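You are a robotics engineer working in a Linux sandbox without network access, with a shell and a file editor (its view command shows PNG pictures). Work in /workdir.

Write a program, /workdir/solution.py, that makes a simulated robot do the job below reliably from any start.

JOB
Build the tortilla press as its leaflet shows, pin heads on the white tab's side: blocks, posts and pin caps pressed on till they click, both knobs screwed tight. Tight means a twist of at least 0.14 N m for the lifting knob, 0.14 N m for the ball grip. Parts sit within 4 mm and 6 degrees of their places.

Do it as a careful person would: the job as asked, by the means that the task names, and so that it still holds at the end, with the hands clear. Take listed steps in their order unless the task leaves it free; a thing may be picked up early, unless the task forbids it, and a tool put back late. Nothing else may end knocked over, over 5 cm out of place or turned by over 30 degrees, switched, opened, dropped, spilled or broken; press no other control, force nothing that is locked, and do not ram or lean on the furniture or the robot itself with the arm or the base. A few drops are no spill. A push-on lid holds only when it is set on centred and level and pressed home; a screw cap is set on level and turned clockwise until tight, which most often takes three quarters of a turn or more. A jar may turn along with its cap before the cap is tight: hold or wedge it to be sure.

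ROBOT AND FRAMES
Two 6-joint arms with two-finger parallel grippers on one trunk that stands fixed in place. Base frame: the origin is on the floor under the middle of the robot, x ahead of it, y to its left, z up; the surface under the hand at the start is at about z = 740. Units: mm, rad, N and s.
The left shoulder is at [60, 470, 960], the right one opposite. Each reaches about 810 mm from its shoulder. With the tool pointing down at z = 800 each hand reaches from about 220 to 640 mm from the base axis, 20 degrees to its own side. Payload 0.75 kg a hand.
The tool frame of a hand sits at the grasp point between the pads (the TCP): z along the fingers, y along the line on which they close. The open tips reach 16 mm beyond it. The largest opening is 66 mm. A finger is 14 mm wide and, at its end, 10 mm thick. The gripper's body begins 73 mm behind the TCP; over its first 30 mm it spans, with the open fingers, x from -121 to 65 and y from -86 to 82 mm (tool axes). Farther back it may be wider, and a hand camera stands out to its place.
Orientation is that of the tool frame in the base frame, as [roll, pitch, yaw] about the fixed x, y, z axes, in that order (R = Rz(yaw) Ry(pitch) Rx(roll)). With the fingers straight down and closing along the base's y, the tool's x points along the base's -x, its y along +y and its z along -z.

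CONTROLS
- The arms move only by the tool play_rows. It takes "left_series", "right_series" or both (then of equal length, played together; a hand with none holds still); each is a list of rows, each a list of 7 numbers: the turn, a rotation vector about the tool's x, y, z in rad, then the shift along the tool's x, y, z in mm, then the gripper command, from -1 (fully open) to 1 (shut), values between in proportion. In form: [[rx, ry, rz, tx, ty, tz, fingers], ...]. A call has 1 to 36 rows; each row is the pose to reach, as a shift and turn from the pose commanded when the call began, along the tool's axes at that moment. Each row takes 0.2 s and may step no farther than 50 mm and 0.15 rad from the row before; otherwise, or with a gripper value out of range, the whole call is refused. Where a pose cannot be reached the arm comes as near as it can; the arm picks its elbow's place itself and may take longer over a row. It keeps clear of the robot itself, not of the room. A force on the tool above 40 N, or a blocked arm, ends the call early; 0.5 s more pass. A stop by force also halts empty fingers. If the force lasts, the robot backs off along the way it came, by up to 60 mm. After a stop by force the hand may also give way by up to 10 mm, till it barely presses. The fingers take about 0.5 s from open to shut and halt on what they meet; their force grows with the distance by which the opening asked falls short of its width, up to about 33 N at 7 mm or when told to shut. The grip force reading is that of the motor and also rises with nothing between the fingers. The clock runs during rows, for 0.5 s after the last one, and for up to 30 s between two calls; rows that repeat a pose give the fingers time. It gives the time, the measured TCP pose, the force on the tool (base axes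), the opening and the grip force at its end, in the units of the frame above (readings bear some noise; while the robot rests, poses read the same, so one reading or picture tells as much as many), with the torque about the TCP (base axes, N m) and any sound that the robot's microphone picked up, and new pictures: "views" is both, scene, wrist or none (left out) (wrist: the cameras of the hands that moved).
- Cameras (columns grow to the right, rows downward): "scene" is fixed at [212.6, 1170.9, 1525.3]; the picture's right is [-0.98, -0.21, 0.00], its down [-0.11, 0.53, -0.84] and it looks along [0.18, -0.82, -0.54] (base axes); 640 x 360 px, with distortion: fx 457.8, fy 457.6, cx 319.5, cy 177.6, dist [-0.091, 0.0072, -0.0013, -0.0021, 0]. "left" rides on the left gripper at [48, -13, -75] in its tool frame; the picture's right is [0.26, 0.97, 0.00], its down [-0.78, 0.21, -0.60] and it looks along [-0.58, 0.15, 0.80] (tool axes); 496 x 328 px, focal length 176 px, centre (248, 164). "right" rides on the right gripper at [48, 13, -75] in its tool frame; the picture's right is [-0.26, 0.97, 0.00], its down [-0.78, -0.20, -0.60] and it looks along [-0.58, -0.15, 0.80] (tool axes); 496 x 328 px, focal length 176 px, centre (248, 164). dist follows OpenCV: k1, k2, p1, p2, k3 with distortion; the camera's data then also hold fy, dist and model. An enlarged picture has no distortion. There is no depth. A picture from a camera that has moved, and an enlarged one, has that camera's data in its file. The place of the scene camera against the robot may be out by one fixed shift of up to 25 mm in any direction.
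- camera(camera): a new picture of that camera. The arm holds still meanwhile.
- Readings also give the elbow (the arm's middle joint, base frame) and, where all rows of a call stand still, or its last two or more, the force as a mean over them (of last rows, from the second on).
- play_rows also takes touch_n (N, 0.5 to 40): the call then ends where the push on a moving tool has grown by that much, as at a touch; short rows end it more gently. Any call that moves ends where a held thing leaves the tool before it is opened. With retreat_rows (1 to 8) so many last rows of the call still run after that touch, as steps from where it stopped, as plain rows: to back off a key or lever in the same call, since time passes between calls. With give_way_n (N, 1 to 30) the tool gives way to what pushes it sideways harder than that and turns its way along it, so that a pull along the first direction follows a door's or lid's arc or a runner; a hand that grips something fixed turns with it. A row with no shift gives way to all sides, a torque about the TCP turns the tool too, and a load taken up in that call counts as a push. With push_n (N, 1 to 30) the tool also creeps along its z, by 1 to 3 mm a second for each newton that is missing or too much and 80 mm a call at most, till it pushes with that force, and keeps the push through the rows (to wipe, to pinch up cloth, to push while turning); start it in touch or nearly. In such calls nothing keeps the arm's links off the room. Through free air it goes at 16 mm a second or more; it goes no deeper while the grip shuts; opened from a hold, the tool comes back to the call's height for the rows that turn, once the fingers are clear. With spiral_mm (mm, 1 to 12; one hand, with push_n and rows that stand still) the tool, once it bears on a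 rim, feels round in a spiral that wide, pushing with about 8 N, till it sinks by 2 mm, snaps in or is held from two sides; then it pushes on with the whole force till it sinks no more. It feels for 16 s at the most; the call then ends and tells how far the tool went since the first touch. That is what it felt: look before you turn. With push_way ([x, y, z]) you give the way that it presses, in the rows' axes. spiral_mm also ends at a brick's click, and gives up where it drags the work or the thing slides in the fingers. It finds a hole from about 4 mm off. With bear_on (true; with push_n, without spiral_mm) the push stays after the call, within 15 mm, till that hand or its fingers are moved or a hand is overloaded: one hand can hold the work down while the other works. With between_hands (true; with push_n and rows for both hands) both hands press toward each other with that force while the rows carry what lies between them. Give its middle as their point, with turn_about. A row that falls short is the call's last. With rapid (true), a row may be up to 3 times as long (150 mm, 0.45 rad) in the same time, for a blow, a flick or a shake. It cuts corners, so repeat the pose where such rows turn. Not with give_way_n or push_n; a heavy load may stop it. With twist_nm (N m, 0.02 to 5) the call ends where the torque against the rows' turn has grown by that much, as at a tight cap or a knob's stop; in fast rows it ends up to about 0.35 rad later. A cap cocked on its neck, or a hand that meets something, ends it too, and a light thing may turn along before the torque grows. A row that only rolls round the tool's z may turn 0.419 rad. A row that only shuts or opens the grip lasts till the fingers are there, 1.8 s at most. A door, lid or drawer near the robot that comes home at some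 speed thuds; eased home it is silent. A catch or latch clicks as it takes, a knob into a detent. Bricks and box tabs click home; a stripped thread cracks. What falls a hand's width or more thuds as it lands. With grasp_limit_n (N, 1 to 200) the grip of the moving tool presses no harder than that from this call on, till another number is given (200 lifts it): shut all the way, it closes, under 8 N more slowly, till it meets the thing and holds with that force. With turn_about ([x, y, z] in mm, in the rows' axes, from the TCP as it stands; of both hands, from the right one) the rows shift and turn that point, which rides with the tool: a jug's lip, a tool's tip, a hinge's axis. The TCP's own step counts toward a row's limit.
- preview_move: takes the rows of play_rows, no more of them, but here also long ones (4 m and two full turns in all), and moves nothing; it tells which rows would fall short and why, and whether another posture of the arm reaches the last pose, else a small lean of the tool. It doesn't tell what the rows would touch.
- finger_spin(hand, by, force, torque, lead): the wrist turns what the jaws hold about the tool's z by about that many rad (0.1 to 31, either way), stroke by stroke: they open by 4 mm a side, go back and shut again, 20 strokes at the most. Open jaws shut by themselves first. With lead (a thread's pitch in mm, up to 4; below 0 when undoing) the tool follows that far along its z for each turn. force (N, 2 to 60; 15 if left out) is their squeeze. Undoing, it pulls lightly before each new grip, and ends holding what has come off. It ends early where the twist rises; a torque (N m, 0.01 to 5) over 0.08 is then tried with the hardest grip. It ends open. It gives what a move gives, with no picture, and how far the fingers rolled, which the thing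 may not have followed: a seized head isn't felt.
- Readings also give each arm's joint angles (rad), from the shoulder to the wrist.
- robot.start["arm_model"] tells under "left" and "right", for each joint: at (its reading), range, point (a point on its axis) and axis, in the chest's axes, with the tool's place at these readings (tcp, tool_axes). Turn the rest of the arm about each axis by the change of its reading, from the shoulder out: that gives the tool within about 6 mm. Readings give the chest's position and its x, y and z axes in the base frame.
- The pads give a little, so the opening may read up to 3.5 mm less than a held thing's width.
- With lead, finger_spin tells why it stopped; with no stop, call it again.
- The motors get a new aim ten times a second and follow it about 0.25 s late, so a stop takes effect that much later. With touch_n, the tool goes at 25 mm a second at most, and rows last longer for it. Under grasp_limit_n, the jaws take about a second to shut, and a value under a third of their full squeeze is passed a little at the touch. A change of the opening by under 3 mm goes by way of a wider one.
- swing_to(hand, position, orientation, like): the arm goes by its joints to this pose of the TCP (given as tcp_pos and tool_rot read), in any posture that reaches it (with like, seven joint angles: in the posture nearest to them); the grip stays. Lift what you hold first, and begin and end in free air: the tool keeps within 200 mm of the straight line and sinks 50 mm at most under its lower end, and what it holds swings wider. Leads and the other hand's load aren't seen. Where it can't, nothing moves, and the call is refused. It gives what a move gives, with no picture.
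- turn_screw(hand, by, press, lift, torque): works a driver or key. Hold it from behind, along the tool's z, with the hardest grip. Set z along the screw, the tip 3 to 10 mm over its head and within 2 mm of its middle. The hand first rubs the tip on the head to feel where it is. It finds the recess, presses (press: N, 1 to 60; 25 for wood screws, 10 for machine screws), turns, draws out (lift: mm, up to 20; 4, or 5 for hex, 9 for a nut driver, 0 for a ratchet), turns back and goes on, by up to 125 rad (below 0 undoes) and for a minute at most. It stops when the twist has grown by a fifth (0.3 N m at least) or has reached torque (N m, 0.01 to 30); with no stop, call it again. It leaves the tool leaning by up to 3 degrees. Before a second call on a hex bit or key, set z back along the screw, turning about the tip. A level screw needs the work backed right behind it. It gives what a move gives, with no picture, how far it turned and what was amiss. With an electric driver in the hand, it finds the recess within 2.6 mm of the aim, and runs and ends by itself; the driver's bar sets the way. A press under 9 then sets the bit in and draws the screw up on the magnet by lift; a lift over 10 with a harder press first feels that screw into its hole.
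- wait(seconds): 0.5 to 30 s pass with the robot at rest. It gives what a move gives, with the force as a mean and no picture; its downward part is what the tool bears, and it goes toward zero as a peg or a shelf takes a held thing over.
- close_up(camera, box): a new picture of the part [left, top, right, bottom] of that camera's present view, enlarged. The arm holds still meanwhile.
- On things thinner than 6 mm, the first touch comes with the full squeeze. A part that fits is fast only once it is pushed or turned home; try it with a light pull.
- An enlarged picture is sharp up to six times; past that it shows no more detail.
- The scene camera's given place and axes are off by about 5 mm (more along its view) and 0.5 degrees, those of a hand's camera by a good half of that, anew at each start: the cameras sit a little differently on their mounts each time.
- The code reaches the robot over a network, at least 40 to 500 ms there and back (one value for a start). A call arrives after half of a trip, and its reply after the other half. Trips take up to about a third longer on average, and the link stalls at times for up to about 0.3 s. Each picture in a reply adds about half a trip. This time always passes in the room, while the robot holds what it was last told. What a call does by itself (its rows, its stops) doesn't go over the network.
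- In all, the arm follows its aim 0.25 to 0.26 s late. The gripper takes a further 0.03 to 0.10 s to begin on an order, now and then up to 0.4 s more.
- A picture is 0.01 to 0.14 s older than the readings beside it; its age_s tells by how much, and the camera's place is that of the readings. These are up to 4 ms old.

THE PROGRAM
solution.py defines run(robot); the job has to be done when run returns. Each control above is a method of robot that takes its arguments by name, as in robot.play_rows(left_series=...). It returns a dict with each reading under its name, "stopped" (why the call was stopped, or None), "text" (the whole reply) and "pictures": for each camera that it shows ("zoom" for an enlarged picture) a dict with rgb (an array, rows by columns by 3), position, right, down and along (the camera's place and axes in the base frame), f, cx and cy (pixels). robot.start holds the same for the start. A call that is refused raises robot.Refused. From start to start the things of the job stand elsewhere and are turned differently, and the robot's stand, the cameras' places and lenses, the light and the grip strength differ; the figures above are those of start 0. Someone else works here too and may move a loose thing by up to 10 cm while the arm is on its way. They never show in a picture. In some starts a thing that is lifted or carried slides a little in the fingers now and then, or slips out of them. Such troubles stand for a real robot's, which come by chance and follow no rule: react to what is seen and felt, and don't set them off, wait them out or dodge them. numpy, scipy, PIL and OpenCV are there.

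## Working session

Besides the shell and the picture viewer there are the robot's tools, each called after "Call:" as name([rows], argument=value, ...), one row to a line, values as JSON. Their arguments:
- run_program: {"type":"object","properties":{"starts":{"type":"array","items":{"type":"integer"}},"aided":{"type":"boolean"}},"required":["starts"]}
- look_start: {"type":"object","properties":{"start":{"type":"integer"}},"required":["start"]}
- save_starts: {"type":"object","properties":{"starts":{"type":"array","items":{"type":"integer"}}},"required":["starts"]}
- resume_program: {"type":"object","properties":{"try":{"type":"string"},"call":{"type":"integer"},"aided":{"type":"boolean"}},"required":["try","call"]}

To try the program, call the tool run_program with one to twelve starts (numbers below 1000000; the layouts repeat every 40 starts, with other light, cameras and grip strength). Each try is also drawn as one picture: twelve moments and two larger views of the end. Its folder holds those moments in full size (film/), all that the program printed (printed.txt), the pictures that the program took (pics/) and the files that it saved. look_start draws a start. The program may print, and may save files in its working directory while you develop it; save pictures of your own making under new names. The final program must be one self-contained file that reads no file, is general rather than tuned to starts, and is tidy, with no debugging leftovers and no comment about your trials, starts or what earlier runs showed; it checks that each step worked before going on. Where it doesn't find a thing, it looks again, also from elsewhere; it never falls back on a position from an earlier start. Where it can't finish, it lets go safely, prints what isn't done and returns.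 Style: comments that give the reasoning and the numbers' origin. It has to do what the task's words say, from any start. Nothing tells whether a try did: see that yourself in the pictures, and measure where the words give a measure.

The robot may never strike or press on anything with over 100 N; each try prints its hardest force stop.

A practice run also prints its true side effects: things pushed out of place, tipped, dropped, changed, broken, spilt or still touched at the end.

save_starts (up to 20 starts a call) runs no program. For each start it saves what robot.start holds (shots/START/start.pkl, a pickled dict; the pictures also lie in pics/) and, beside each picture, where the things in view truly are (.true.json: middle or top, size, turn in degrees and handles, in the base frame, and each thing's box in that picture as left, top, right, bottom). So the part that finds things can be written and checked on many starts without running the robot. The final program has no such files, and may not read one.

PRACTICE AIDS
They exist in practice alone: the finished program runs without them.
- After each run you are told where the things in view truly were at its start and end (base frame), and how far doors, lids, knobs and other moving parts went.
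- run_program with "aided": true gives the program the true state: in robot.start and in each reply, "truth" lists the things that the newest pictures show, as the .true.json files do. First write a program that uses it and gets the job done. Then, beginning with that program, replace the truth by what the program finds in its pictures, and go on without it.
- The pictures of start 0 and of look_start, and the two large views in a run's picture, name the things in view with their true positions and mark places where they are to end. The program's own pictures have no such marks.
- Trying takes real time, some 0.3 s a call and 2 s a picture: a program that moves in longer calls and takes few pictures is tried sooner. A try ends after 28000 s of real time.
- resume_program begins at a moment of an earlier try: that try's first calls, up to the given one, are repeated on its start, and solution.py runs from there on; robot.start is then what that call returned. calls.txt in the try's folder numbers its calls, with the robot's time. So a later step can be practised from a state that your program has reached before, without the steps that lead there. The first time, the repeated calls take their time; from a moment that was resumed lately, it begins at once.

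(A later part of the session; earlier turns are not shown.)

```bash
cd /workdir; wc -l src/*.py dev/*.py; cat src/a_geom.py src/b_parts.py
```

```text
   211 src/a_geom.py
   164 src/b_parts.py
   278 src/c_vision.py
    99 src/d_belief.py
   346 src/e_arm.py
   188 src/f_world.py
   413 src/g_plan.py
   326 src/h_skills.py
   241 src/i_find.py
   414 src/k_job.py
    17 dev/an1.py
    16 dev/an10.py
    30 dev/an11.py
    15 dev/an12.py
    17 dev/an13.py
     8 dev/an14.py
    36 dev/an2.py
    22 dev/an20.py
    16 dev/an21.py
    15 dev/an22.py
     6 dev/an23.py
    27 dev/an3.py
     8 dev/an30.py
    10 dev/an31.py
    13 dev/an32.py
    41 dev/an33.py
    25 dev/an34.py
    13 dev/an35.py
    12 dev/an36.py
    24 dev/an4.py
    27 dev/an40.py
    25 dev/an41.py
    23 dev/an42.py
    23 dev/an5.py
    18 dev/an50.py
    57 dev/an51.py
    60 dev/an52.py
    24 dev/an53.py
    25 dev/an6.py
    11 dev/an7.py
    22 dev/an8.py
    22 dev/an9.py
    37 dev/dbg1.py
    15 dev/dbg2.py
    16 dev/dbg3.py
    10 dev/dry.py
    23 dev/dry2.py
    23 dev/dry3.py
    10 dev/dry4.py
    25 dev/dry5.py
     7 dev/ed.py
    80 dev/ex.py
    65 dev/exp026.py
   185 dev/harness.py
     7 dev/load.py
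    46 dev/mock.py
    24 dev/refit.py
    46 dev/shp.py
    25 dev/shp2.py
    27 dev/shp3.py
    12 dev/shp4.py
    13 dev/shp5.py
    46 dev/surv.py
    14 dev/t1.py
     9 dev/t2.py
    10 dev/t3.py
    14 dev/t4.py
    50 dev/vz.py
  4227 total
import collections
import copy
import functools
import itertools

import cv2
import numpy as np
from scipy.spatial import ConvexHull

# ----------------------------------------------------------------------------------------------
# Poses: 4 x 4 matrices, in mm and rad
# ----------------------------------------------------------------------------------------------
X, Y, Z = np.eye(3)
DEG = np.pi / 180


def unit(v):
    v = np.asarray(v, float)
    return v / np.maximum(np.linalg.norm(v, axis=-1, keepdims=True), 1e-12)


def rot(vector):
    return cv2.Rodrigues(np.asarray(vector, float))[0]


def rotvec(R):
    w = np.array([R[2, 1] - R[1, 2], R[0, 2] - R[2, 0], R[1, 0] - R[0, 1]]) / 2
    sin, cos = np.linalg.norm(w), (np.trace(R[:3, :3]) - 1) / 2
    if cos < -0.99:
        return cv2.Rodrigues(np.ascontiguousarray(R[:3, :3]))[0].ravel()
    return w * (np.arctan2(sin, cos) / sin if sin > 1e-9 else 1.0)


def frame(R=None, p=(0, 0, 0)):
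    T = np.eye(4)
    if R is not None:
        T[:3, :3] = R
    T[:3, 3] = p
    return T


def shift(x=0.0, y=0.0, z=0.0):
    return frame(None, (x, y, z))


def turn(vector):
    return frame(rot(vector))


def inv(T):
    return frame(T[:3, :3].T, -T[:3, :3].T @ T[:3, 3])


def apply(T, points):
    return np.asarray(points, float) @ T[:3, :3].T + T[:3, 3]


def moved(T, vector):
    """T shifted along the axes of the frame that it is given in."""
    return frame(T[:3, :3], T[:3, 3] + vector)


def square(R):
    u, _, vt = np.linalg.svd(np.asarray(R, float))
    return u @ vt


def between(A, B, share):
    return frame(A[:3, :3] @ rot(share * rotvec(A[:3, :3].T @ B[:3, :3])),
                 A[:3, 3] + share * (B[:3, 3] - A[:3, 3]))


def difference(A, B):
    """Shift and turn that take A to B, along the outer axes."""
    return np.r_[B[:3, 3] - A[:3, 3], rotvec(B[:3, :3] @ A[:3, :3].T)]


def wrap(angle, period=2 * np.pi):
    return (angle + period / 2) % period - period / 2


def yaw_of(T):
    return np.arctan2(T[1, 0] - T[0, 1], T[0, 0] + T[1, 1])


# ----------------------------------------------------------------------------------------------
# Shapes: unions of convex pieces, with extra lines for holes and recesses
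# ----------------------------------------------------------------------------------------------
class Piece:
    """The convex hull of some corners, grown by a radius that rounds its edges."""

    def __init__(self, corners, radius=0.0, colour=None, creases=True):
        corners = np.asarray(corners, float)
        hull = ConvexHull(corners)
        normals = hull.equations[:, :3]
        edges = []
        for face, (triangle, neighbours) in enumerate(zip(hull.simplices, hull.neighbors)):
            for k, other in enumerate(neighbours):
                if other > face and normals[face] @ normals[other] < 0.99999:
                    edges.append((triangle[k - 1], triangle[k - 2], face, other))
        a, b, first, second = np.array(edges).T
        self.corners, self.radius, self.colour, self.creases = corners[hull.vertices], radius, colour, creases
        self.starts, self.ends = corners[a], corners[b]
        self.first, self.second = normals[first], normals[second]
        self.sharp = creases & (np.sum(self.first * self.second, 1) < 0.5)
        planes = np.unique(hull.equations.round(5) + 0.0, axis=0)
        self.normals, self.offsets = planes[:, :3], radius - planes[:, 3]
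        self.low, self.high = corners.min(0) - radius, corners.max(0) + radius
        self.middle = (self.low + self.high) / 2
        self.reach = np.linalg.norm(corners - self.middle, axis=1).max() + radius

    def distance(self, points):
        """Distance outside the piece (a lower bound beside its edges), negative inside."""
        return (points @ self.normals.T - self.offsets).max(-1)

    def hides(self, points, eye, grow):
        """Whether the line of sight from each point to the eye runs through the piece."""
        room = self.offsets + grow - points @ self.normals.T
        rate = (eye - points) @ self.normals.T
        with np.errstate(divide="ignore", invalid="ignore"):
            at = room / rate
        enters = np.where(rate < 0, at, 0).max(1).clip(0)
        leaves = np.where(rate >= 0, at, 1).min(1).clip(None, 1)
        return enters < leaves


def box(x, y, z, radius=0.0, colour=None, creases=True):
    spans = [(low + radius, high - radius) for low, high in (x, y, z)]
    return Piece(list(itertools.product(*spans)), radius, colour, creases)


def ring(radius, count=32, first=0.0, last=2 * np.pi):
    angles = np.linspace(first, last, count + 1)
    return radius * np.c_[np.cos(angles), np.sin(angles), np.zeros(count + 1)]


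def lathe(profile, place=np.eye(4), colour=None, sides=24, radius=0.0, creases=True):
    """A body of revolution about the z of place, from (radius, z) pairs."""
    # 1.006: a polygon of 24 sides is on average that much narrower than its circle.
    corners = np.vstack([ring(1.006 * r, sides)[:-1] + z * Z for r, z in profile])
    return Piece(apply(place, corners), radius, colour, creases)


class Shape:
    def __init__(self, pieces, lines=(), margin=-0.3, true_from=-np.inf):
        """lines: (points of a polyline, normal of the face that it is drawn on).
        margin: how far round itself it spoils the edges of things behind it.
        true_from: the z from which on its edges are those of the real thing."""
        self.pieces, self.lines, self.margin, self.true_from = list(pieces), list(lines), margin, true_from
        self.corners = np.vstack([piece.corners for piece in self.pieces])
        self.middle = (self.corners.min(0) + self.corners.max(0)) / 2
        self.reach = np.linalg.norm(self.corners - self.middle, axis=1).max()

    def joined(self, other, pose):
        """This shape with another one fixed to it."""
        pieces = [Piece(apply(pose, piece.corners), piece.radius, piece.colour, piece.creases) for piece in other.pieces]
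        lines = [(apply(pose, points), pose[:3, :3] @ normal) for points, normal in other.lines]
        return Shape(self.pieces + pieces, self.lines + lines)

    def distance(self, points, enough=40.0):
        """The least distance of some points from the shape, or enough."""
        for piece in self.pieces:
            near = ((points > piece.low - enough) & (points < piece.high + enough)).all(1)
            if near.any():
                enough = min(enough, piece.distance(points[near]).min())
        return enough

    def skin(self):
        """Points along all edges, for checks of clearance; closer together on small pieces."""
        points = []
        for piece in self.pieces:
            for start, end in zip(piece.starts, piece.ends):
                count = int(np.linalg.norm(end - start) / np.clip(piece.reach / 8, 5, 12)) + 2
                points.append(np.linspace(start, end, count))
        points = np.vstack(points)
        return points[np.unique(np.round(points / 2.5), axis=0, return_index=True)[1]]

    def hides(self, points, eye, owners=-1):
        """Which points the shape hides from an eye. No piece hides the points that it owns."""
        hidden = np.zeros(len(points), bool)
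        ways = unit(points - eye)
        for index, piece in enumerate(self.pieces):
            near = np.linalg.norm(np.cross(ways, piece.middle - eye), axis=1) < piece.reach + self.margin + 1
            near &= ~hidden & (owners != index)
            if near.any():
                hidden[near] = piece.hides(points[near], eye, self.margin)
        return hidden

    def edges(self, eye):
        """The edges that face an eye: starts, ends, the way out of the outline (0 for an inner
        edge) and the index of the piece (-1 for a drawn line)."""
        found = []
        for index, piece in enumerate(self.pieces):
            sight = eye - piece.starts
            a, b = np.sum(piece.first * sight, 1), np.sum(piece.second * sight, 1)
            outline = (a > 0) != (b > 0)
            # An inner edge beside a face seen at a grazing angle merges with the outline.
            inner = piece.sharp & (np.minimum(a, b) > 0.1 * np.linalg.norm(sight, axis=1))
            take = outline | inner
            starts, ends = piece.starts[take], piece.ends[take]
            mean = unit(piece.first[take] + piece.second[take])
            out = unit(np.cross(ends - starts, sight[take]))
            out *= np.where(np.sum(out * mean, 1) < 0, -1, 1)[:, None] * outline[take, None]
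            lift = piece.radius * np.where(outline[take, None], out, mean)
            found.append((starts + lift, ends + lift, out, np.full(len(out), index)))
        for points, normal in self.lines:
            if unit(eye - points[0]) @ normal > 0.15:
                count = len(points) - 1
                found.append((points[:-1], points[1:], np.zeros((count, 3)), np.full(count, -1)))
        return [np.concatenate(column) for column in zip(*found)]
# ----------------------------------------------------------------------------------------------
# The kit. Sizes are measured from close pictures of the parts. All parts that stand have their
# origin in the middle of their foot; on the press, x runs from the hinge to the posts and the
# white tab lies towards -y. Pins and caps have z along the way in which the pins go in.
# ----------------------------------------------------------------------------------------------
TABLE = 740.0
ACROSS = turn(-np.pi / 2 * X)        # lays z along +y
HALF_TURN = turn(np.pi * Z)
DOWN = np.diag([-1.0, 1.0, -1.0])    # a tool that points down and closes along y
FEET = 2.0                           # the base's board stands this far above the table
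DECK = 20.0                          # the base's top
DOWEL, STUD = 10.5, 11.5             # how far dowels and studs stand out
AXLE_X = 92.0                        # both pins lie this far from the middle
HINGE_ROW, POST_ROW = 30.0, 19.0     # the dowel rows' distances from the middle line
HINGE_HOLE, POST_HOLE = 12.0, 50.0   # the holes' heights in block and post
HEAD = 12.0                          # a pin head's length
PIN_LENGTH = {"long pin": 86.0, "short pin": 64.0}
PLATE_STUD, LEVER_STUD = np.array([40.0, -51.9, 18.0]), np.array([-97.3, 0.0, 20.0])
STUDS = {"knob": PLATE_STUD, "ball": LEVER_STUD}
THREAD, PITCH = 6.0, 1.0             # a knob slips onto its stud till it is 6 turns from home
LEVER_HOLE = 102.5
# Where the parts belong on the base. A cap sits 1 mm from the block or post.
UPRIGHT_SEATS = [(kind, shift(end * AXLE_X, side * row, DECK))
                 for kind, end, row in (("block", -1, HINGE_ROW), ("post", 1, POST_ROW)) for side in (1, -1)]
DISC_SEAT, PLATE_SEAT, LEVER_SEAT = shift(z=17), shift(z=22), shift(AXLE_X - LEVER_HOLE, 0, 60)
PIN_SEATS = {"long pin": shift(-AXLE_X, -HINGE_ROW - 8, DECK + HINGE_HOLE) @ ACROSS,
             "short pin": shift(AXLE_X, -POST_ROW - 8, DECK + POST_HOLE) @ ACROSS}
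CAP_SEATS = {kind: PIN_SEATS[kind] @ shift(z=length - 9) for kind, length in PIN_LENGTH.items()}


def cross_hole(x, z, half_width, radius=4.85):
    return [(apply(shift(x, side * half_width, z) @ ACROSS, ring(radius, 16)), side * Y) for side in (1, -1)]


def slab(outline, half_width, radius, colour):
    """An outline of (x, z) pairs, drawn out along y."""
    return Piece([(x, side * (half_width - radius), z) for x, z in outline for side in (1, -1)], radius, colour)


def arc(x, z, radius, first, last):
    return [(x + a, z + b) for a, b, _ in ring(radius, 8, first * DEG, last * DEG)]


def stud(foot):
    return lathe([(3, -1), (3, STUD)], shift(*foot), "steel", 12, creases=False)


def base_shape():
    dowels = [lathe([(3, -1), (3, 8.4), (1.8, DOWEL)], shift(end * AXLE_X + along, side * row, DECK), "dowel", 12,
                    creases=False)
              for end, row in ((-1, HINGE_ROW), (1, POST_ROW)) for side in (1, -1) for along in (12, -12)]
    return Shape([box((-115, 115), (-75, 75), (0, DECK), 1, "dark")] + dowels)


def upright_shape(height, hole):
    return Shape([box((-20, 20), (-8, 8), (0, height), 1.2, "oak")], cross_hole(0, hole, 8))


def disc_shape():
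    return Shape([lathe([(64, 0), (64, 4)], colour="white", sides=48), box((-11, 11), (-95, -62), (0, 3.6), 0, "white"),
                  box((-11, 11), (-96.5, -81.3), (0, 22), 1.5, "white")])


def plate_shape():
    tongue = slab(arc(-AXLE_X, 10, 8.2, 90, 270) + [(-67, 1.8), (-67, 18.2)], 21, 0, "dark")
    return Shape([box((-68.8, 68.8), (-70, 70), (0, 17.8), 2.2, "dark"), box((-39.6, 39.6), (-14.85, 14.85), (17, 37.6), 0.8, "oak"),
                  tongue, stud(PLATE_STUD)], cross_hole(-AXLE_X, 10, 21))


def lever_shape():
    bar = slab(arc(LEVER_HOLE, 10, 9.9, -90, 90) + [(-112.2, 0.1), (-112.2, 19.9)], 9.9, 0, "oak")
    return Shape([bar, stud(LEVER_STUD)], cross_hole(LEVER_HOLE, 10, 10))


def pin_shape(length):
    """Bright steel mirrors what is round it, so it has no colour to go by."""
    return Shape([lathe([(8, -HEAD), (8.5, 0.5 - HEAD), (8.5, -0.5), (8, 0)], creases=False),
                  lathe([(4, -1), (4, length - 2), (2.7, length)], sides=16, creases=False)],
                 [(ring(8.2, 24) - HEAD * Z, -Z), (ring(8.2, 24), Z)])


def cap_shape():
    return Shape([lathe([(7, 0), (8, 1), (8, 14), (7, 15)], colour="red")],
                 [(ring(4.6, 16), -Z), (ring(7, 24), -Z), (ring(7, 24) + 15 * Z, Z)])


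def knob_shape():
    return Shape([lathe([(12.35, 0), (12.35, 18.7), (11.15, 20)], colour="black")], [(ring(11.2, 24) + 20 * Z, Z)])


def ball_shape():
    ball = [(15 * np.sin(a), 24.5 - 15 * np.cos(a)) for a in np.linspace(0.4, np.pi - 0.01, 12)]
    return Shape([lathe(ball, colour="green", creases=False), lathe([(9, 0), (9, 14)], colour="green")])


def rest_shape():
    bars = [box((-68, 0), (y - 3.75, y + 3.75), (5, 17), 0.5, "wood") for y in (-25.8, 12.3)]
    return Shape([box((-68, 68), (-55, 55), (0, 6), 1, "wood"), box((2, 68), (-7.5, 8), (5, 12.5), 0.5, "wood")] + bars)


def finger_pieces(gap):
    """The fingers' outline, fitted to pictures from the hands' own cameras. Each row is a cross
    section: z, x from and to, inner and outer face beyond the opening."""
    blade = [(16, -2, 8, 0, 2), (-20, -14.7, 15, 3.5, 19), (-60, -29, 23, 7.5, 38)]
    root = [(-22, -15, 17, 5, 18), (-50, -30, 30, 9, 32), (-73, -32, 32, 9, 45)]
    return [Piece([(x, side * (gap / 2 + y), z) for z, *spans in sections for x in spans[:2] for y in spans[2:]],
                  colour="black", creases=False) for sections in (blade, root) for side in (1, -1)]


@functools.lru_cache(None)
def fingers(gap):
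    return Shape(finger_pieces(gap), margin=0.8, true_from=-8)


# Behind the fingers: the rail, the hand's camera, the box on the hand's back, and the wrist.
HAND_BODY = [box((-35, 35), (-86, 86), (-108, -73)), box((35, 68), (-28, 28), (-105, -68)),
             box((-121, -35), (-26, 26), (-152, -92)), box((-38, 38), (-38, 38), (-235, -108))]


@functools.lru_cache(None)
def hand(gap):
    pads = [box((-7, 7), sorted([side * gap / 2, side * (gap / 2 + 10)]), (-8, 16)) for side in (1, -1)]
    return Shape(finger_pieces(gap) + pads + HAND_BODY, margin=3)


@functools.lru_cache(None)
def palm(gap):
    """All but the fingertips, with the space between the fingers: what stands there gets caught."""
    web = [(x, side * (gap / 2 + y), z) for z, half, y in ((-26, 17, 22), (-73, 32, 45))
           for x in (half, -half) for side in (1, -1)]
    return Shape([Piece(web)] + HAND_BODY)


SHAPES = {"base": base_shape(), "block": upright_shape(26, HINGE_HOLE), "post": upright_shape(65, POST_HOLE),
          "disc": disc_shape(), "plate": plate_shape(), "lever": lever_shape(), "cap": cap_shape(),
          "knob": knob_shape(), "ball": ball_shape(), "rest": rest_shape(),
          **{kind: pin_shape(length) for kind, length in PIN_LENGTH.items()}}
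# In N, from the parts' sizes; the soft arm sinks by 2.5 mm for each.
WEIGHTS = {"plate": 3.0, "disc": 0.6, "lever": 0.6, "long pin": 0.5, "short pin": 0.4, "post": 0.3}
ROUND = ("knob", "ball", "cap", *PIN_LENGTH)


def lays_of(kind):
    """The ways in which a part can lie on the table, with its middle over the origin. The first is
    the usual one. A pin rests on its head and its tip, a fallen ball on its neck's rim."""
    tips = {"block": [0 * X, 90 * X, 90 * Y, 180 * X], "post": [0 * X, 90 * X, 90 * Y, 180 * X],
            "knob": [0 * X, 90 * X, 180 * X], "ball": [0 * X, 75.5 * X], "cap": [-90 * X, 0 * X, 180 * X],
            "long pin": [-93 * X], "short pin": [-94 * X]}.get(kind, [0 * X])
    shape, lays = SHAPES[kind], []
    for R in map(rot, np.array(tips) * DEG):
        lowest = min((piece.corners @ R[2]).min() - piece.radius for piece in shape.pieces)
        lays.append(frame(R, (*-(R @ shape.middle)[:2], TABLE + FEET * (kind == "base") - lowest)))
    return lays


LAYS = {kind: lays_of(kind) for kind in SHAPES}


def likenesses(kind, pose):
    """The poses in which a part looks the same. A round one that lies has the first with its x level."""
    if kind in ROUND and abs(pose[2, 2]) < 0.9:
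        pose = pose @ turn(np.arctan2(pose[2, 0], -pose[2, 1]) * Z)
    count = 24 if kind in ROUND else 2 if kind in ("block", "post") else 1
    return pose @ np.array([turn(2 * np.pi * k / count * Z) for k in range(count)])
```

```bash
cd /workdir; cat src/c_vision.py src/d_belief.py
```

```text
# ----------------------------------------------------------------------------------------------
# Fitting shapes to the edges in pictures
# ----------------------------------------------------------------------------------------------
# Brightness and two colour differences. The colours count double: shadows and wood grain are
# mostly steps in brightness, the outlines of the parts are steps in colour too.
OPPONENT = np.array([[0.33, 0.34, 0.33], [1.6, -1.6, 0.0], [0.8, 0.8, -1.6]], np.float32)

# The materials as Gaussians over (log R/G, log G/B, log G), with the table's own colour moved to
# TABLE_TINT: name, mean, standard deviations, correlations (first with second, first with third,
# second with third).
TABLE_TINT = np.array([0.19, 0.28])
MATERIALS = [
    ("table", (0.19, 0.28, 5.08), (0.03, 0.05, 0.25), (0.6, -0.4, -0.3)),
    ("dark", (0.34, 0.21, 4.3), (0.08, 0.11, 0.35), (0.85, 0.0, 0.0)),
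    ("oak", (0.39, 0.50, 4.65), (0.08, 0.12, 0.35), (0.7, -0.4, -0.3)),
    ("white", (0.04, 0.03, 5.3), (0.04, 0.05, 0.25), (0.5, 0.0, 0.0)),
    ("grey", (0.03, -0.02, 4.6), (0.08, 0.10, 0.4), (0.7, 0.0, 0.0)),
    ("black", (0.03, -0.02, 3.5), (0.11, 0.13, 0.4), (0.6, 0.0, 0.0)),
    ("green", (-0.55, 0.42, 4.4), (0.22, 0.14, 0.4), (-0.5, 0.0, 0.0)),
    ("red", (1.05, 0.05, 3.9), (0.25, 0.10, 0.4), (0.3, -0.5, 0.0)),
]
# What each kind of piece may look like.
LOOKS = {"dark": ("dark",), "oak": ("oak",), "dowel": ("table", "oak"), "white": ("white", "grey"),
         "steel": ("white", "grey", "black"), "black": ("black", "grey"), "green": ("green",),
         "red": ("red",), "wood": ("dark", "oak"), "table": ("table",)}


def log_colours(rgb):
    logs = np.log(np.asarray(rgb, np.float32) + 6)
    return np.stack([logs[..., 0] - logs[..., 1], logs[..., 1] - logs[..., 2], logs[..., 1]], -1)


def table_tint(rgb):
    """The colour cast of a camera, from the table's colour in a wide picture (mean shift)."""
    values, mode = log_colours(rgb[::3, ::3]).reshape(-1, 3), np.r_[TABLE_TINT, 5.1]
    for width in (1.6, 1.2, 1.0, 1.0, 1.0):
        weights = np.exp(-0.5 * (((values - mode) / (width * np.array([0.05, 0.08, 0.3]))) ** 2).sum(1))
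        mode = weights @ values / (weights.sum() + 1e-9)
    return mode[:2] - TABLE_TINT


class Picture:
    def __init__(self, data, tint=(0.0, 0.0)):
        self.rgb = np.asarray(data["rgb"], np.uint8)
        self.height, self.width = self.rgb.shape[:2]
        self.f, self.centre = data["f"], np.array([data["cx"], data["cy"]]) - 0.5
        self.read = frame(square(np.array([data["right"], data["down"], data["along"]]).T),
                          data["position"])
        smooth = cv2.GaussianBlur(self.rgb.astype(np.float32), (0, 0), 0.6)
        self.colours = smooth @ OPPONENT.T
        self.logs = log_colours(smooth) - np.float32([*tint, 0])
        self.steps, self.odds = None, None

    def looks(self, kind):
        """For each pixel the chance that it shows this kind of piece."""
        if self.odds is None:
            odds = {}
            for name, mean, deviations, (ab, ac, bc) in MATERIALS:
                cover = np.outer(deviations, deviations) * [[1, ab, ac], [ab, 1, bc], [ac, bc, 1]]
                whiten = np.linalg.inv(np.linalg.cholesky(cover)).astype(np.float32)
                far = (((self.logs - np.float32(mean)) @ whiten.T) ** 2) @ np.ones(3, np.float32)
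                # Student's t with 9 degrees of freedom: shadows and glare lie far out.
                odds[name] = odds.get(name, 0) + np.linalg.det(whiten) / (1 + far / 9) ** 6
            total = sum(odds.values()) + np.float32(0.02)
            self.odds = {look: sum(odds[name] for name in names) / total for look, names in LOOKS.items()}
        return self.odds[kind]

    def project(self, points):
        return self.f * points[..., :2] / np.maximum(points[..., 2:], 1.0) + self.centre

    def rays(self, pixels):
        flat = (np.asarray(pixels, float) - self.centre) / self.f
        return np.concatenate([flat, np.ones_like(flat[..., :1])], -1)

    def inside(self, pixels, margin=0):
        return ((pixels >= margin) & (pixels <= np.array([self.width, self.height]) - 1 - margin)).all(-1)

    def sample(self, image, pixels):
        flat = pixels.reshape(len(pixels), -1, 2).astype(np.float32)
        values = cv2.remap(image, flat, None, cv2.INTER_LINEAR, borderMode=cv2.BORDER_REPLICATE)
        return values.reshape(pixels.shape[:-1] + image.shape[2:])

    def step_maps(self):
        """For 8 directions: how strong a step across that direction each pixel shows (0 to 1)."""
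        if self.steps is None:
            smooth = cv2.GaussianBlur(self.colours, (0, 0), 0.7)
            level = cv2.GaussianBlur(smooth[..., 0], (0, 0), 2.0)[..., None] + 20
            du = cv2.Sobel(smooth, cv2.CV_32F, 1, 0, scale=1 / 8) / level
            dv = cv2.Sobel(smooth, cv2.CV_32F, 0, 1, scale=1 / 8) / level
            uu, uv, vv = (du * du).sum(-1), (du * dv).sum(-1), (dv * dv).sum(-1)
            self.steps = np.zeros((8,) + uu.shape, np.float32)
            for k in range(8):
                c, s = np.cos(k * np.pi / 8), np.sin(k * np.pi / 8)
                across = c * c * uu + 2 * c * s * uv + s * s * vv
                along = uu + vv - across
                strength = np.sqrt(np.maximum(across - 4 * along, 0))
                self.steps[k] = cv2.dilate(strength / (strength + 0.04), np.ones((3, 3)))
        return self.steps

    def find_steps(self, pixels, normals, kinds, span):
        """The four best steps within span pixels across each point: offsets, appeal and strengths.
        On an outline, a step appeals in full only where the piece's colour ends at it."""
        offsets = np.arange(-span - 2, span + 3)
        tangents = normals[:, ::-1] * [1, -1]
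        grid = (pixels[:, None, None] + offsets[:, None, None] * normals[:, None, None]
                + np.array([-1.5, 0, 1.5])[:, None] * tangents[:, None, None])
        profile = self.sample(self.colours, grid).mean(2)
        slope = np.linalg.norm(profile[:, 2:] - profile[:, :-2], axis=-1) / 2
        before, peak, after = slope[:, :-2], slope[:, 1:-1], slope[:, 2:]
        level = (profile[:, :-4, 0] + profile[:, 4:, 0]) / 2 + 20
        strength = np.where((peak > before) & (peak >= after), peak / level, 0)
        at = offsets[2:-2] + np.clip((after - before) / (2 * (2 * peak - before - after) + 1e-6), -0.5, 0.5)
        strength = strength ** 2 / (strength ** 2 + 0.035 ** 2)
        appeal = strength.copy()
        for kind in set(kinds) - {""}:
            which = kinds == kind
            own = self.sample(self.looks(kind), grid[which]).mean(2)
            appeal[which] *= 0.2 + 0.8 * np.clip(1.5 * (own[:, :-4] - own[:, 4:]), 0, 1)
            strength[which] *= 0.6 + 0.4 * np.clip(2 * own[:, :-4], 0, 1)
        best = np.argsort(-appeal, 1)[:, :4]
        return [np.take_along_axis(values, best, 1) for values in (at, appeal, strength)]


class Outline:
    """Points along the visible edges of a shape in one picture."""

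    def __init__(self, picture, shape, pose, blockers=(), spacing=4.0, most=400):
        """pose and the blockers' poses are given in the camera's frame."""
        eye = inv(pose)[:3, 3]
        starts, ends, out, piece = shape.edges(eye)
        a, b = apply(pose, starts), apply(pose, ends)
        length = np.linalg.norm(picture.project(a) - picture.project(b), axis=1)
        length = np.minimum(length, 3 * picture.width) * (np.maximum(a[:, 2], b[:, 2]) > 20)
        total = np.r_[0, np.cumsum(length)]
        along = np.arange(spacing / 2, total[-1], spacing)
        edge = np.searchsorted(total, along, "right") - 1
        share = (along - total[edge]) / length[edge]
        points = starts[edge] + share[:, None] * (ends - starts)[edge]
        seen = apply(pose, points)
        keep = np.flatnonzero((seen[:, 2] > 20) & picture.inside(picture.project(seen), 4)
                              & (points[:, 2] > shape.true_from))
        keep = keep[~shape.hides(points[keep], eye, piece[edge[keep]])]
        for other, other_pose in blockers:
            back = inv(other_pose)
            keep = keep[~other.hides(apply(back, seen[keep]), back[:3, 3])]
        self.in_view = len(keep) / max(len(along), 1)
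        if len(keep) > most:
            spacing *= len(keep) / most
            keep = keep[np.linspace(0, len(keep) - 1, most).astype(int)]
        edge = edge[keep]
        self.scale = picture.f / seen[keep, 2]
        # Neighbouring points err alike: 32 pixels or 12 mm of an edge are worth one reading.
        self.worth = spacing / np.maximum(32, 12 * self.scale)
        self.picture, self.points, self.piece = picture, points[keep], piece[edge]
        self.ways, self.out = unit(ends - starts)[edge], out[edge]
        self.pixels = picture.project(seen[keep])
        tangents = unit(picture.project(apply(pose, self.points + 0.1 * self.ways)) - self.pixels)
        self.normals = tangents[:, ::-1] * [1, -1]
        outward = picture.project(apply(pose, self.points + 0.1 * self.out)) - self.pixels
        self.normals *= np.where(np.sum(outward * self.normals, 1) < 0, -1, 1)[:, None]
        self.outer = self.out.any(1)
        self.kinds = np.where(self.outer, np.array([p.colour or "" for p in shape.pieces])[self.piece], "")

    def best_shift(self, reach):
        """The shift in pixels, up to reach, that lays the outline best on the picture's steps."""
        maps = self.picture.step_maps()
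        bins = np.round(np.arctan2(self.normals[:, 1], self.normals[:, 0]) / (np.pi / 8)).astype(int) % 8
        rim, size = reach + 4, 2 * reach + 1
        padded = np.pad(maps, ((0, 0), (rim, rim), (rim, rim)), constant_values=0.2)
        own = {kind: np.pad(self.picture.looks(kind), rim, mode="edge") for kind in set(self.kinds) - {""}}

        def window(image, pixel):
            u, v = np.round(pixel).astype(int) + 4
            return image[v:v + size, u:u + size]

        score = np.zeros((size, size), np.float32)
        for k, pixel, normal, kind in zip(bins, self.pixels, self.normals, self.kinds):
            if kind:
                ends = window(own[kind], pixel - 3 * normal) - window(own[kind], pixel + 3 * normal)
                score += window(padded[k], pixel) * (0.2 + 0.8 * np.maximum(ends, 0))
            else:
                score += 0.4 * window(padded[k], pixel)
        score = cv2.GaussianBlur(score, (0, 0), 1.0)
        v, u = np.mgrid[-reach:reach + 1, -reach:reach + 1]
        best = np.argmax(score * (1 - 0.15 * (u * u + v * v) / reach ** 2))
        return np.array([u.flat[best], v.flat[best]], float)

    def rates(self, pose):
        """Pixels that each point moves in u and v for a shift and turn of the shape in its own axes."""
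        seen = apply(pose, self.points)
        slope = np.zeros((len(seen), 2, 3))
        slope[:, 0, 0] = slope[:, 1, 1] = 1
        slope[:, :, 2] = -seen[:, :2] / seen[:, 2:]
        slope = (slope * (self.picture.f / seen[:, 2])[:, None, None]) @ pose[:3, :3]
        return np.concatenate([slope, np.cross(self.points[:, None], slope)], 2)


def nudged(pose, step):
    return pose @ frame(rot(step[3:]), step[:3])


def own_difference(A, B):
    D = inv(A) @ B
    return np.r_[D[:3, 3], rotvec(D)]


class Fit:
    """The pose of a shape in the camera's frame, from pictures taken at one place.

    spread is the covariance of the guess, as a shift and turn in the shape's own axes.
    support is the share of the visible outline that found its edge, details the same without the
    shape's main piece."""

    def __init__(self, pictures, shape, guess, spread, blockers=(), start=None):
        self.pose = guess if start is None else start
        self.support, self.details, self.count, self.spread = 0.0, 0.0, 0, spread
        weight = np.linalg.inv(spread)
        widest = sorted(pictures, key=lambda picture: picture.f)[:1]
        if start is None:
            self.slide(widest[0], shape, spread, blockers)
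        for used, span, widths in ((widest, 20, (12, 8, 5)), (pictures, 9, (4, 2.5, 1.5)),
                                   (pictures, 4, (1.5, 1.0, 0.8))):
            self.outlines = [Outline(picture, shape, self.pose, blockers) for picture in used]
            self.outlines = [outline for outline in self.outlines if len(outline.points)]
            self.count = sum(len(outline.points) for outline in self.outlines)
            if self.count < 8:
                self.support = 0.0
                continue
            found = [o.picture.find_steps(o.pixels, o.normals, o.kinds, span) for o in self.outlines]
            offsets, appeal, strengths = (np.vstack(column) for column in zip(*found))
            rates = np.vstack([np.einsum("nk,nkj->nj", o.normals, o.rates(self.pose)) for o in self.outlines])
            trust = np.concatenate([np.where(o.outer, 1.0, 0.5) * o.worth for o in self.outlines])
            scale = np.concatenate([o.scale for o in self.outlines])
            prior, step = own_difference(guess, self.pose), np.zeros(6)
            for width in np.repeat(widths, 3):
                # The shapes themselves are good to about 0.1 mm.
                error = np.hypot(0.5 * width, 0.1 * scale)
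                misses = (offsets - (rates @ step)[:, None]) / error[:, None]
                odds = appeal * np.exp(-0.5 * (misses / 2) ** 2)
                shares = odds / (odds.sum(1, keepdims=True) + 0.1)
                worth = trust / error ** 2
                information = (rates.T * (shares.sum(1) * worth)) @ rates + weight
                step = np.linalg.solve(information, rates.T @ ((shares * offsets).sum(1) * worth) - weight @ prior)
            self.pose, self.spread = nudged(self.pose, step), np.linalg.inv(information)
            self.hits = (strengths * np.exp(-0.5 * (misses / 3) ** 2)).max(1)
            self.support = float(np.average(self.hits, weights=trust))
            minor = np.concatenate([o.piece != 0 for o in self.outlines])
            self.details = self.hits[minor].sum() / (minor.sum() + 2)
        off = own_difference(guess, self.pose)
        self.surprise = float(np.sqrt(off @ weight @ off))

    def slide(self, picture, shape, spread, blockers):
        """A first, wide search: the outline slides over the picture as a whole."""
        outline = Outline(picture, shape, self.pose, blockers, most=200)
        if len(outline.points) < 8:
            return
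        rates = outline.rates(self.pose).mean(0)
        pixel_spread = rates @ spread @ rates.T
        reach = int(np.clip(3 * np.sqrt(np.linalg.eigvalsh(pixel_spread)[-1]), 4, 90))
        gain = spread @ rates.T @ np.linalg.inv(pixel_spread + 0.01 * np.eye(2))
        self.pose = nudged(self.pose, gain @ outline.best_shift(reach))


def carry(T):
    """Takes a small shift and turn of one frame to that of a frame which stands at T in it."""
    R, p = T[:3, :3], T[:3, 3]
    A = np.zeros((6, 6))
    A[:3, :3] = A[3:, 3:] = R.T
    A[:3, 3:] = R.T @ np.cross(np.eye(3), p).T
    return A


def carried(spread, T):
    return carry(T) @ spread @ carry(T).T


def spread_of(shifts, degrees):
    return np.diag(np.r_[np.ones(3) * shifts, np.ones(3) * degrees * DEG] ** 2)
# ----------------------------------------------------------------------------------------------
# What is known: a Kalman filter over the arms' errors and the poses of all things
# ----------------------------------------------------------------------------------------------
class Belief:
    """The unknowns come in sixes. Each six belongs to an Offset, which holds its best value."""
    SIZE = 6 * 32

    def __init__(self):
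        self.cover, self.offsets = np.zeros((self.SIZE, self.SIZE)), []

    def spread(self, rates):
        return rates @ self.cover @ rates.T

    def settle(self, rates, before, change, after):
        """Something that depends on the unknowns by these rates was known with the covariance
        before. A measurement changed it, and left the covariance after."""
        gain = self.cover @ rates.T @ np.linalg.inv(before)
        for offset, step in zip(self.offsets, (gain @ change).reshape(-1, 6)):
            offset.nudge(step)
        cover = self.cover - gain @ (before - after) @ gain.T
        self.cover = (cover + cover.T) / 2

    def observe(self, rates, miss, errors):
        before = self.spread(rates) + np.diag(np.square(errors))
        self.settle(rates, before, np.asarray(miss, float), 0 * before)


class Offset:
    """Six unknowns: a pose, or a value for each joint."""

    def __init__(self, belief, value, spread):
        self.belief, self.slot = belief, slice(6 * len(belief.offsets), 6 * len(belief.offsets) + 6)
        belief.offsets.append(self)
        self.rates = np.eye(belief.SIZE)[self.slot]
        self.reset(value, spread)

    def nudge(self, step):
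        self.value = nudged(self.value, step) if self.value.ndim == 2 else self.value + step

    def loosen(self, spread, keep=1.0):
        self.belief.cover[self.slot] *= keep
        self.belief.cover[:, self.slot] *= keep
        self.belief.cover[self.slot, self.slot] += spread

    def reset(self, value, spread):
        self.value = np.array(value, float)
        self.loosen(spread, keep=0.0)

    def follow(self, value, rates):
        """From now on it stands for something that depends on the unknowns by these rates."""
        change = np.eye(self.belief.SIZE)
        change[self.slot] = rates
        self.value, self.belief.cover = value, change @ self.belief.cover @ change.T

    def upon(self, pose, rates):
        return pose @ self.value, carry(self.value) @ rates + self.rates


def relative(outer, inner):
    """One (pose, rates) pair as seen from another."""
    pose = inv(outer[0]) @ inner[0]
    return pose, inner[1] - carry(pose) @ outer[1]


ROOM = (np.eye(4), np.zeros((6, Belief.SIZE)))


class Thing:
    """A part. It rides on its holder: an arm, another part, or nothing."""

    def __init__(self, belief, kind, pose, spread):
        self.kind, self.holder, self.place = kind, None, Offset(belief, pose, spread)

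    def shape(self):
        return SHAPES[self.kind]

    @property
    def pose(self):
        return self.place.value if self.holder is None else self.holder.pose @ self.place.value

    @property
    def root(self):
        return self.holder.root if isinstance(self.holder, Thing) else self

    @property
    def middle(self):
        return apply(self.pose, self.shape.middle)

    def known(self):
        return self.place.upon(*(ROOM if self.holder is None else self.holder.known()))

    def ride_on(self, holder):
        self.place.follow(*relative(ROOM if holder is None else holder.known(), self.known()))
        self.holder = holder

    def loosen(self, shifts, degrees):
        """It may have moved by so much, about its middle and along the room's axes."""
        self.place.loosen(carried(spread_of(shifts, degrees), inv(shift(*self.middle)) @ self.pose))
```

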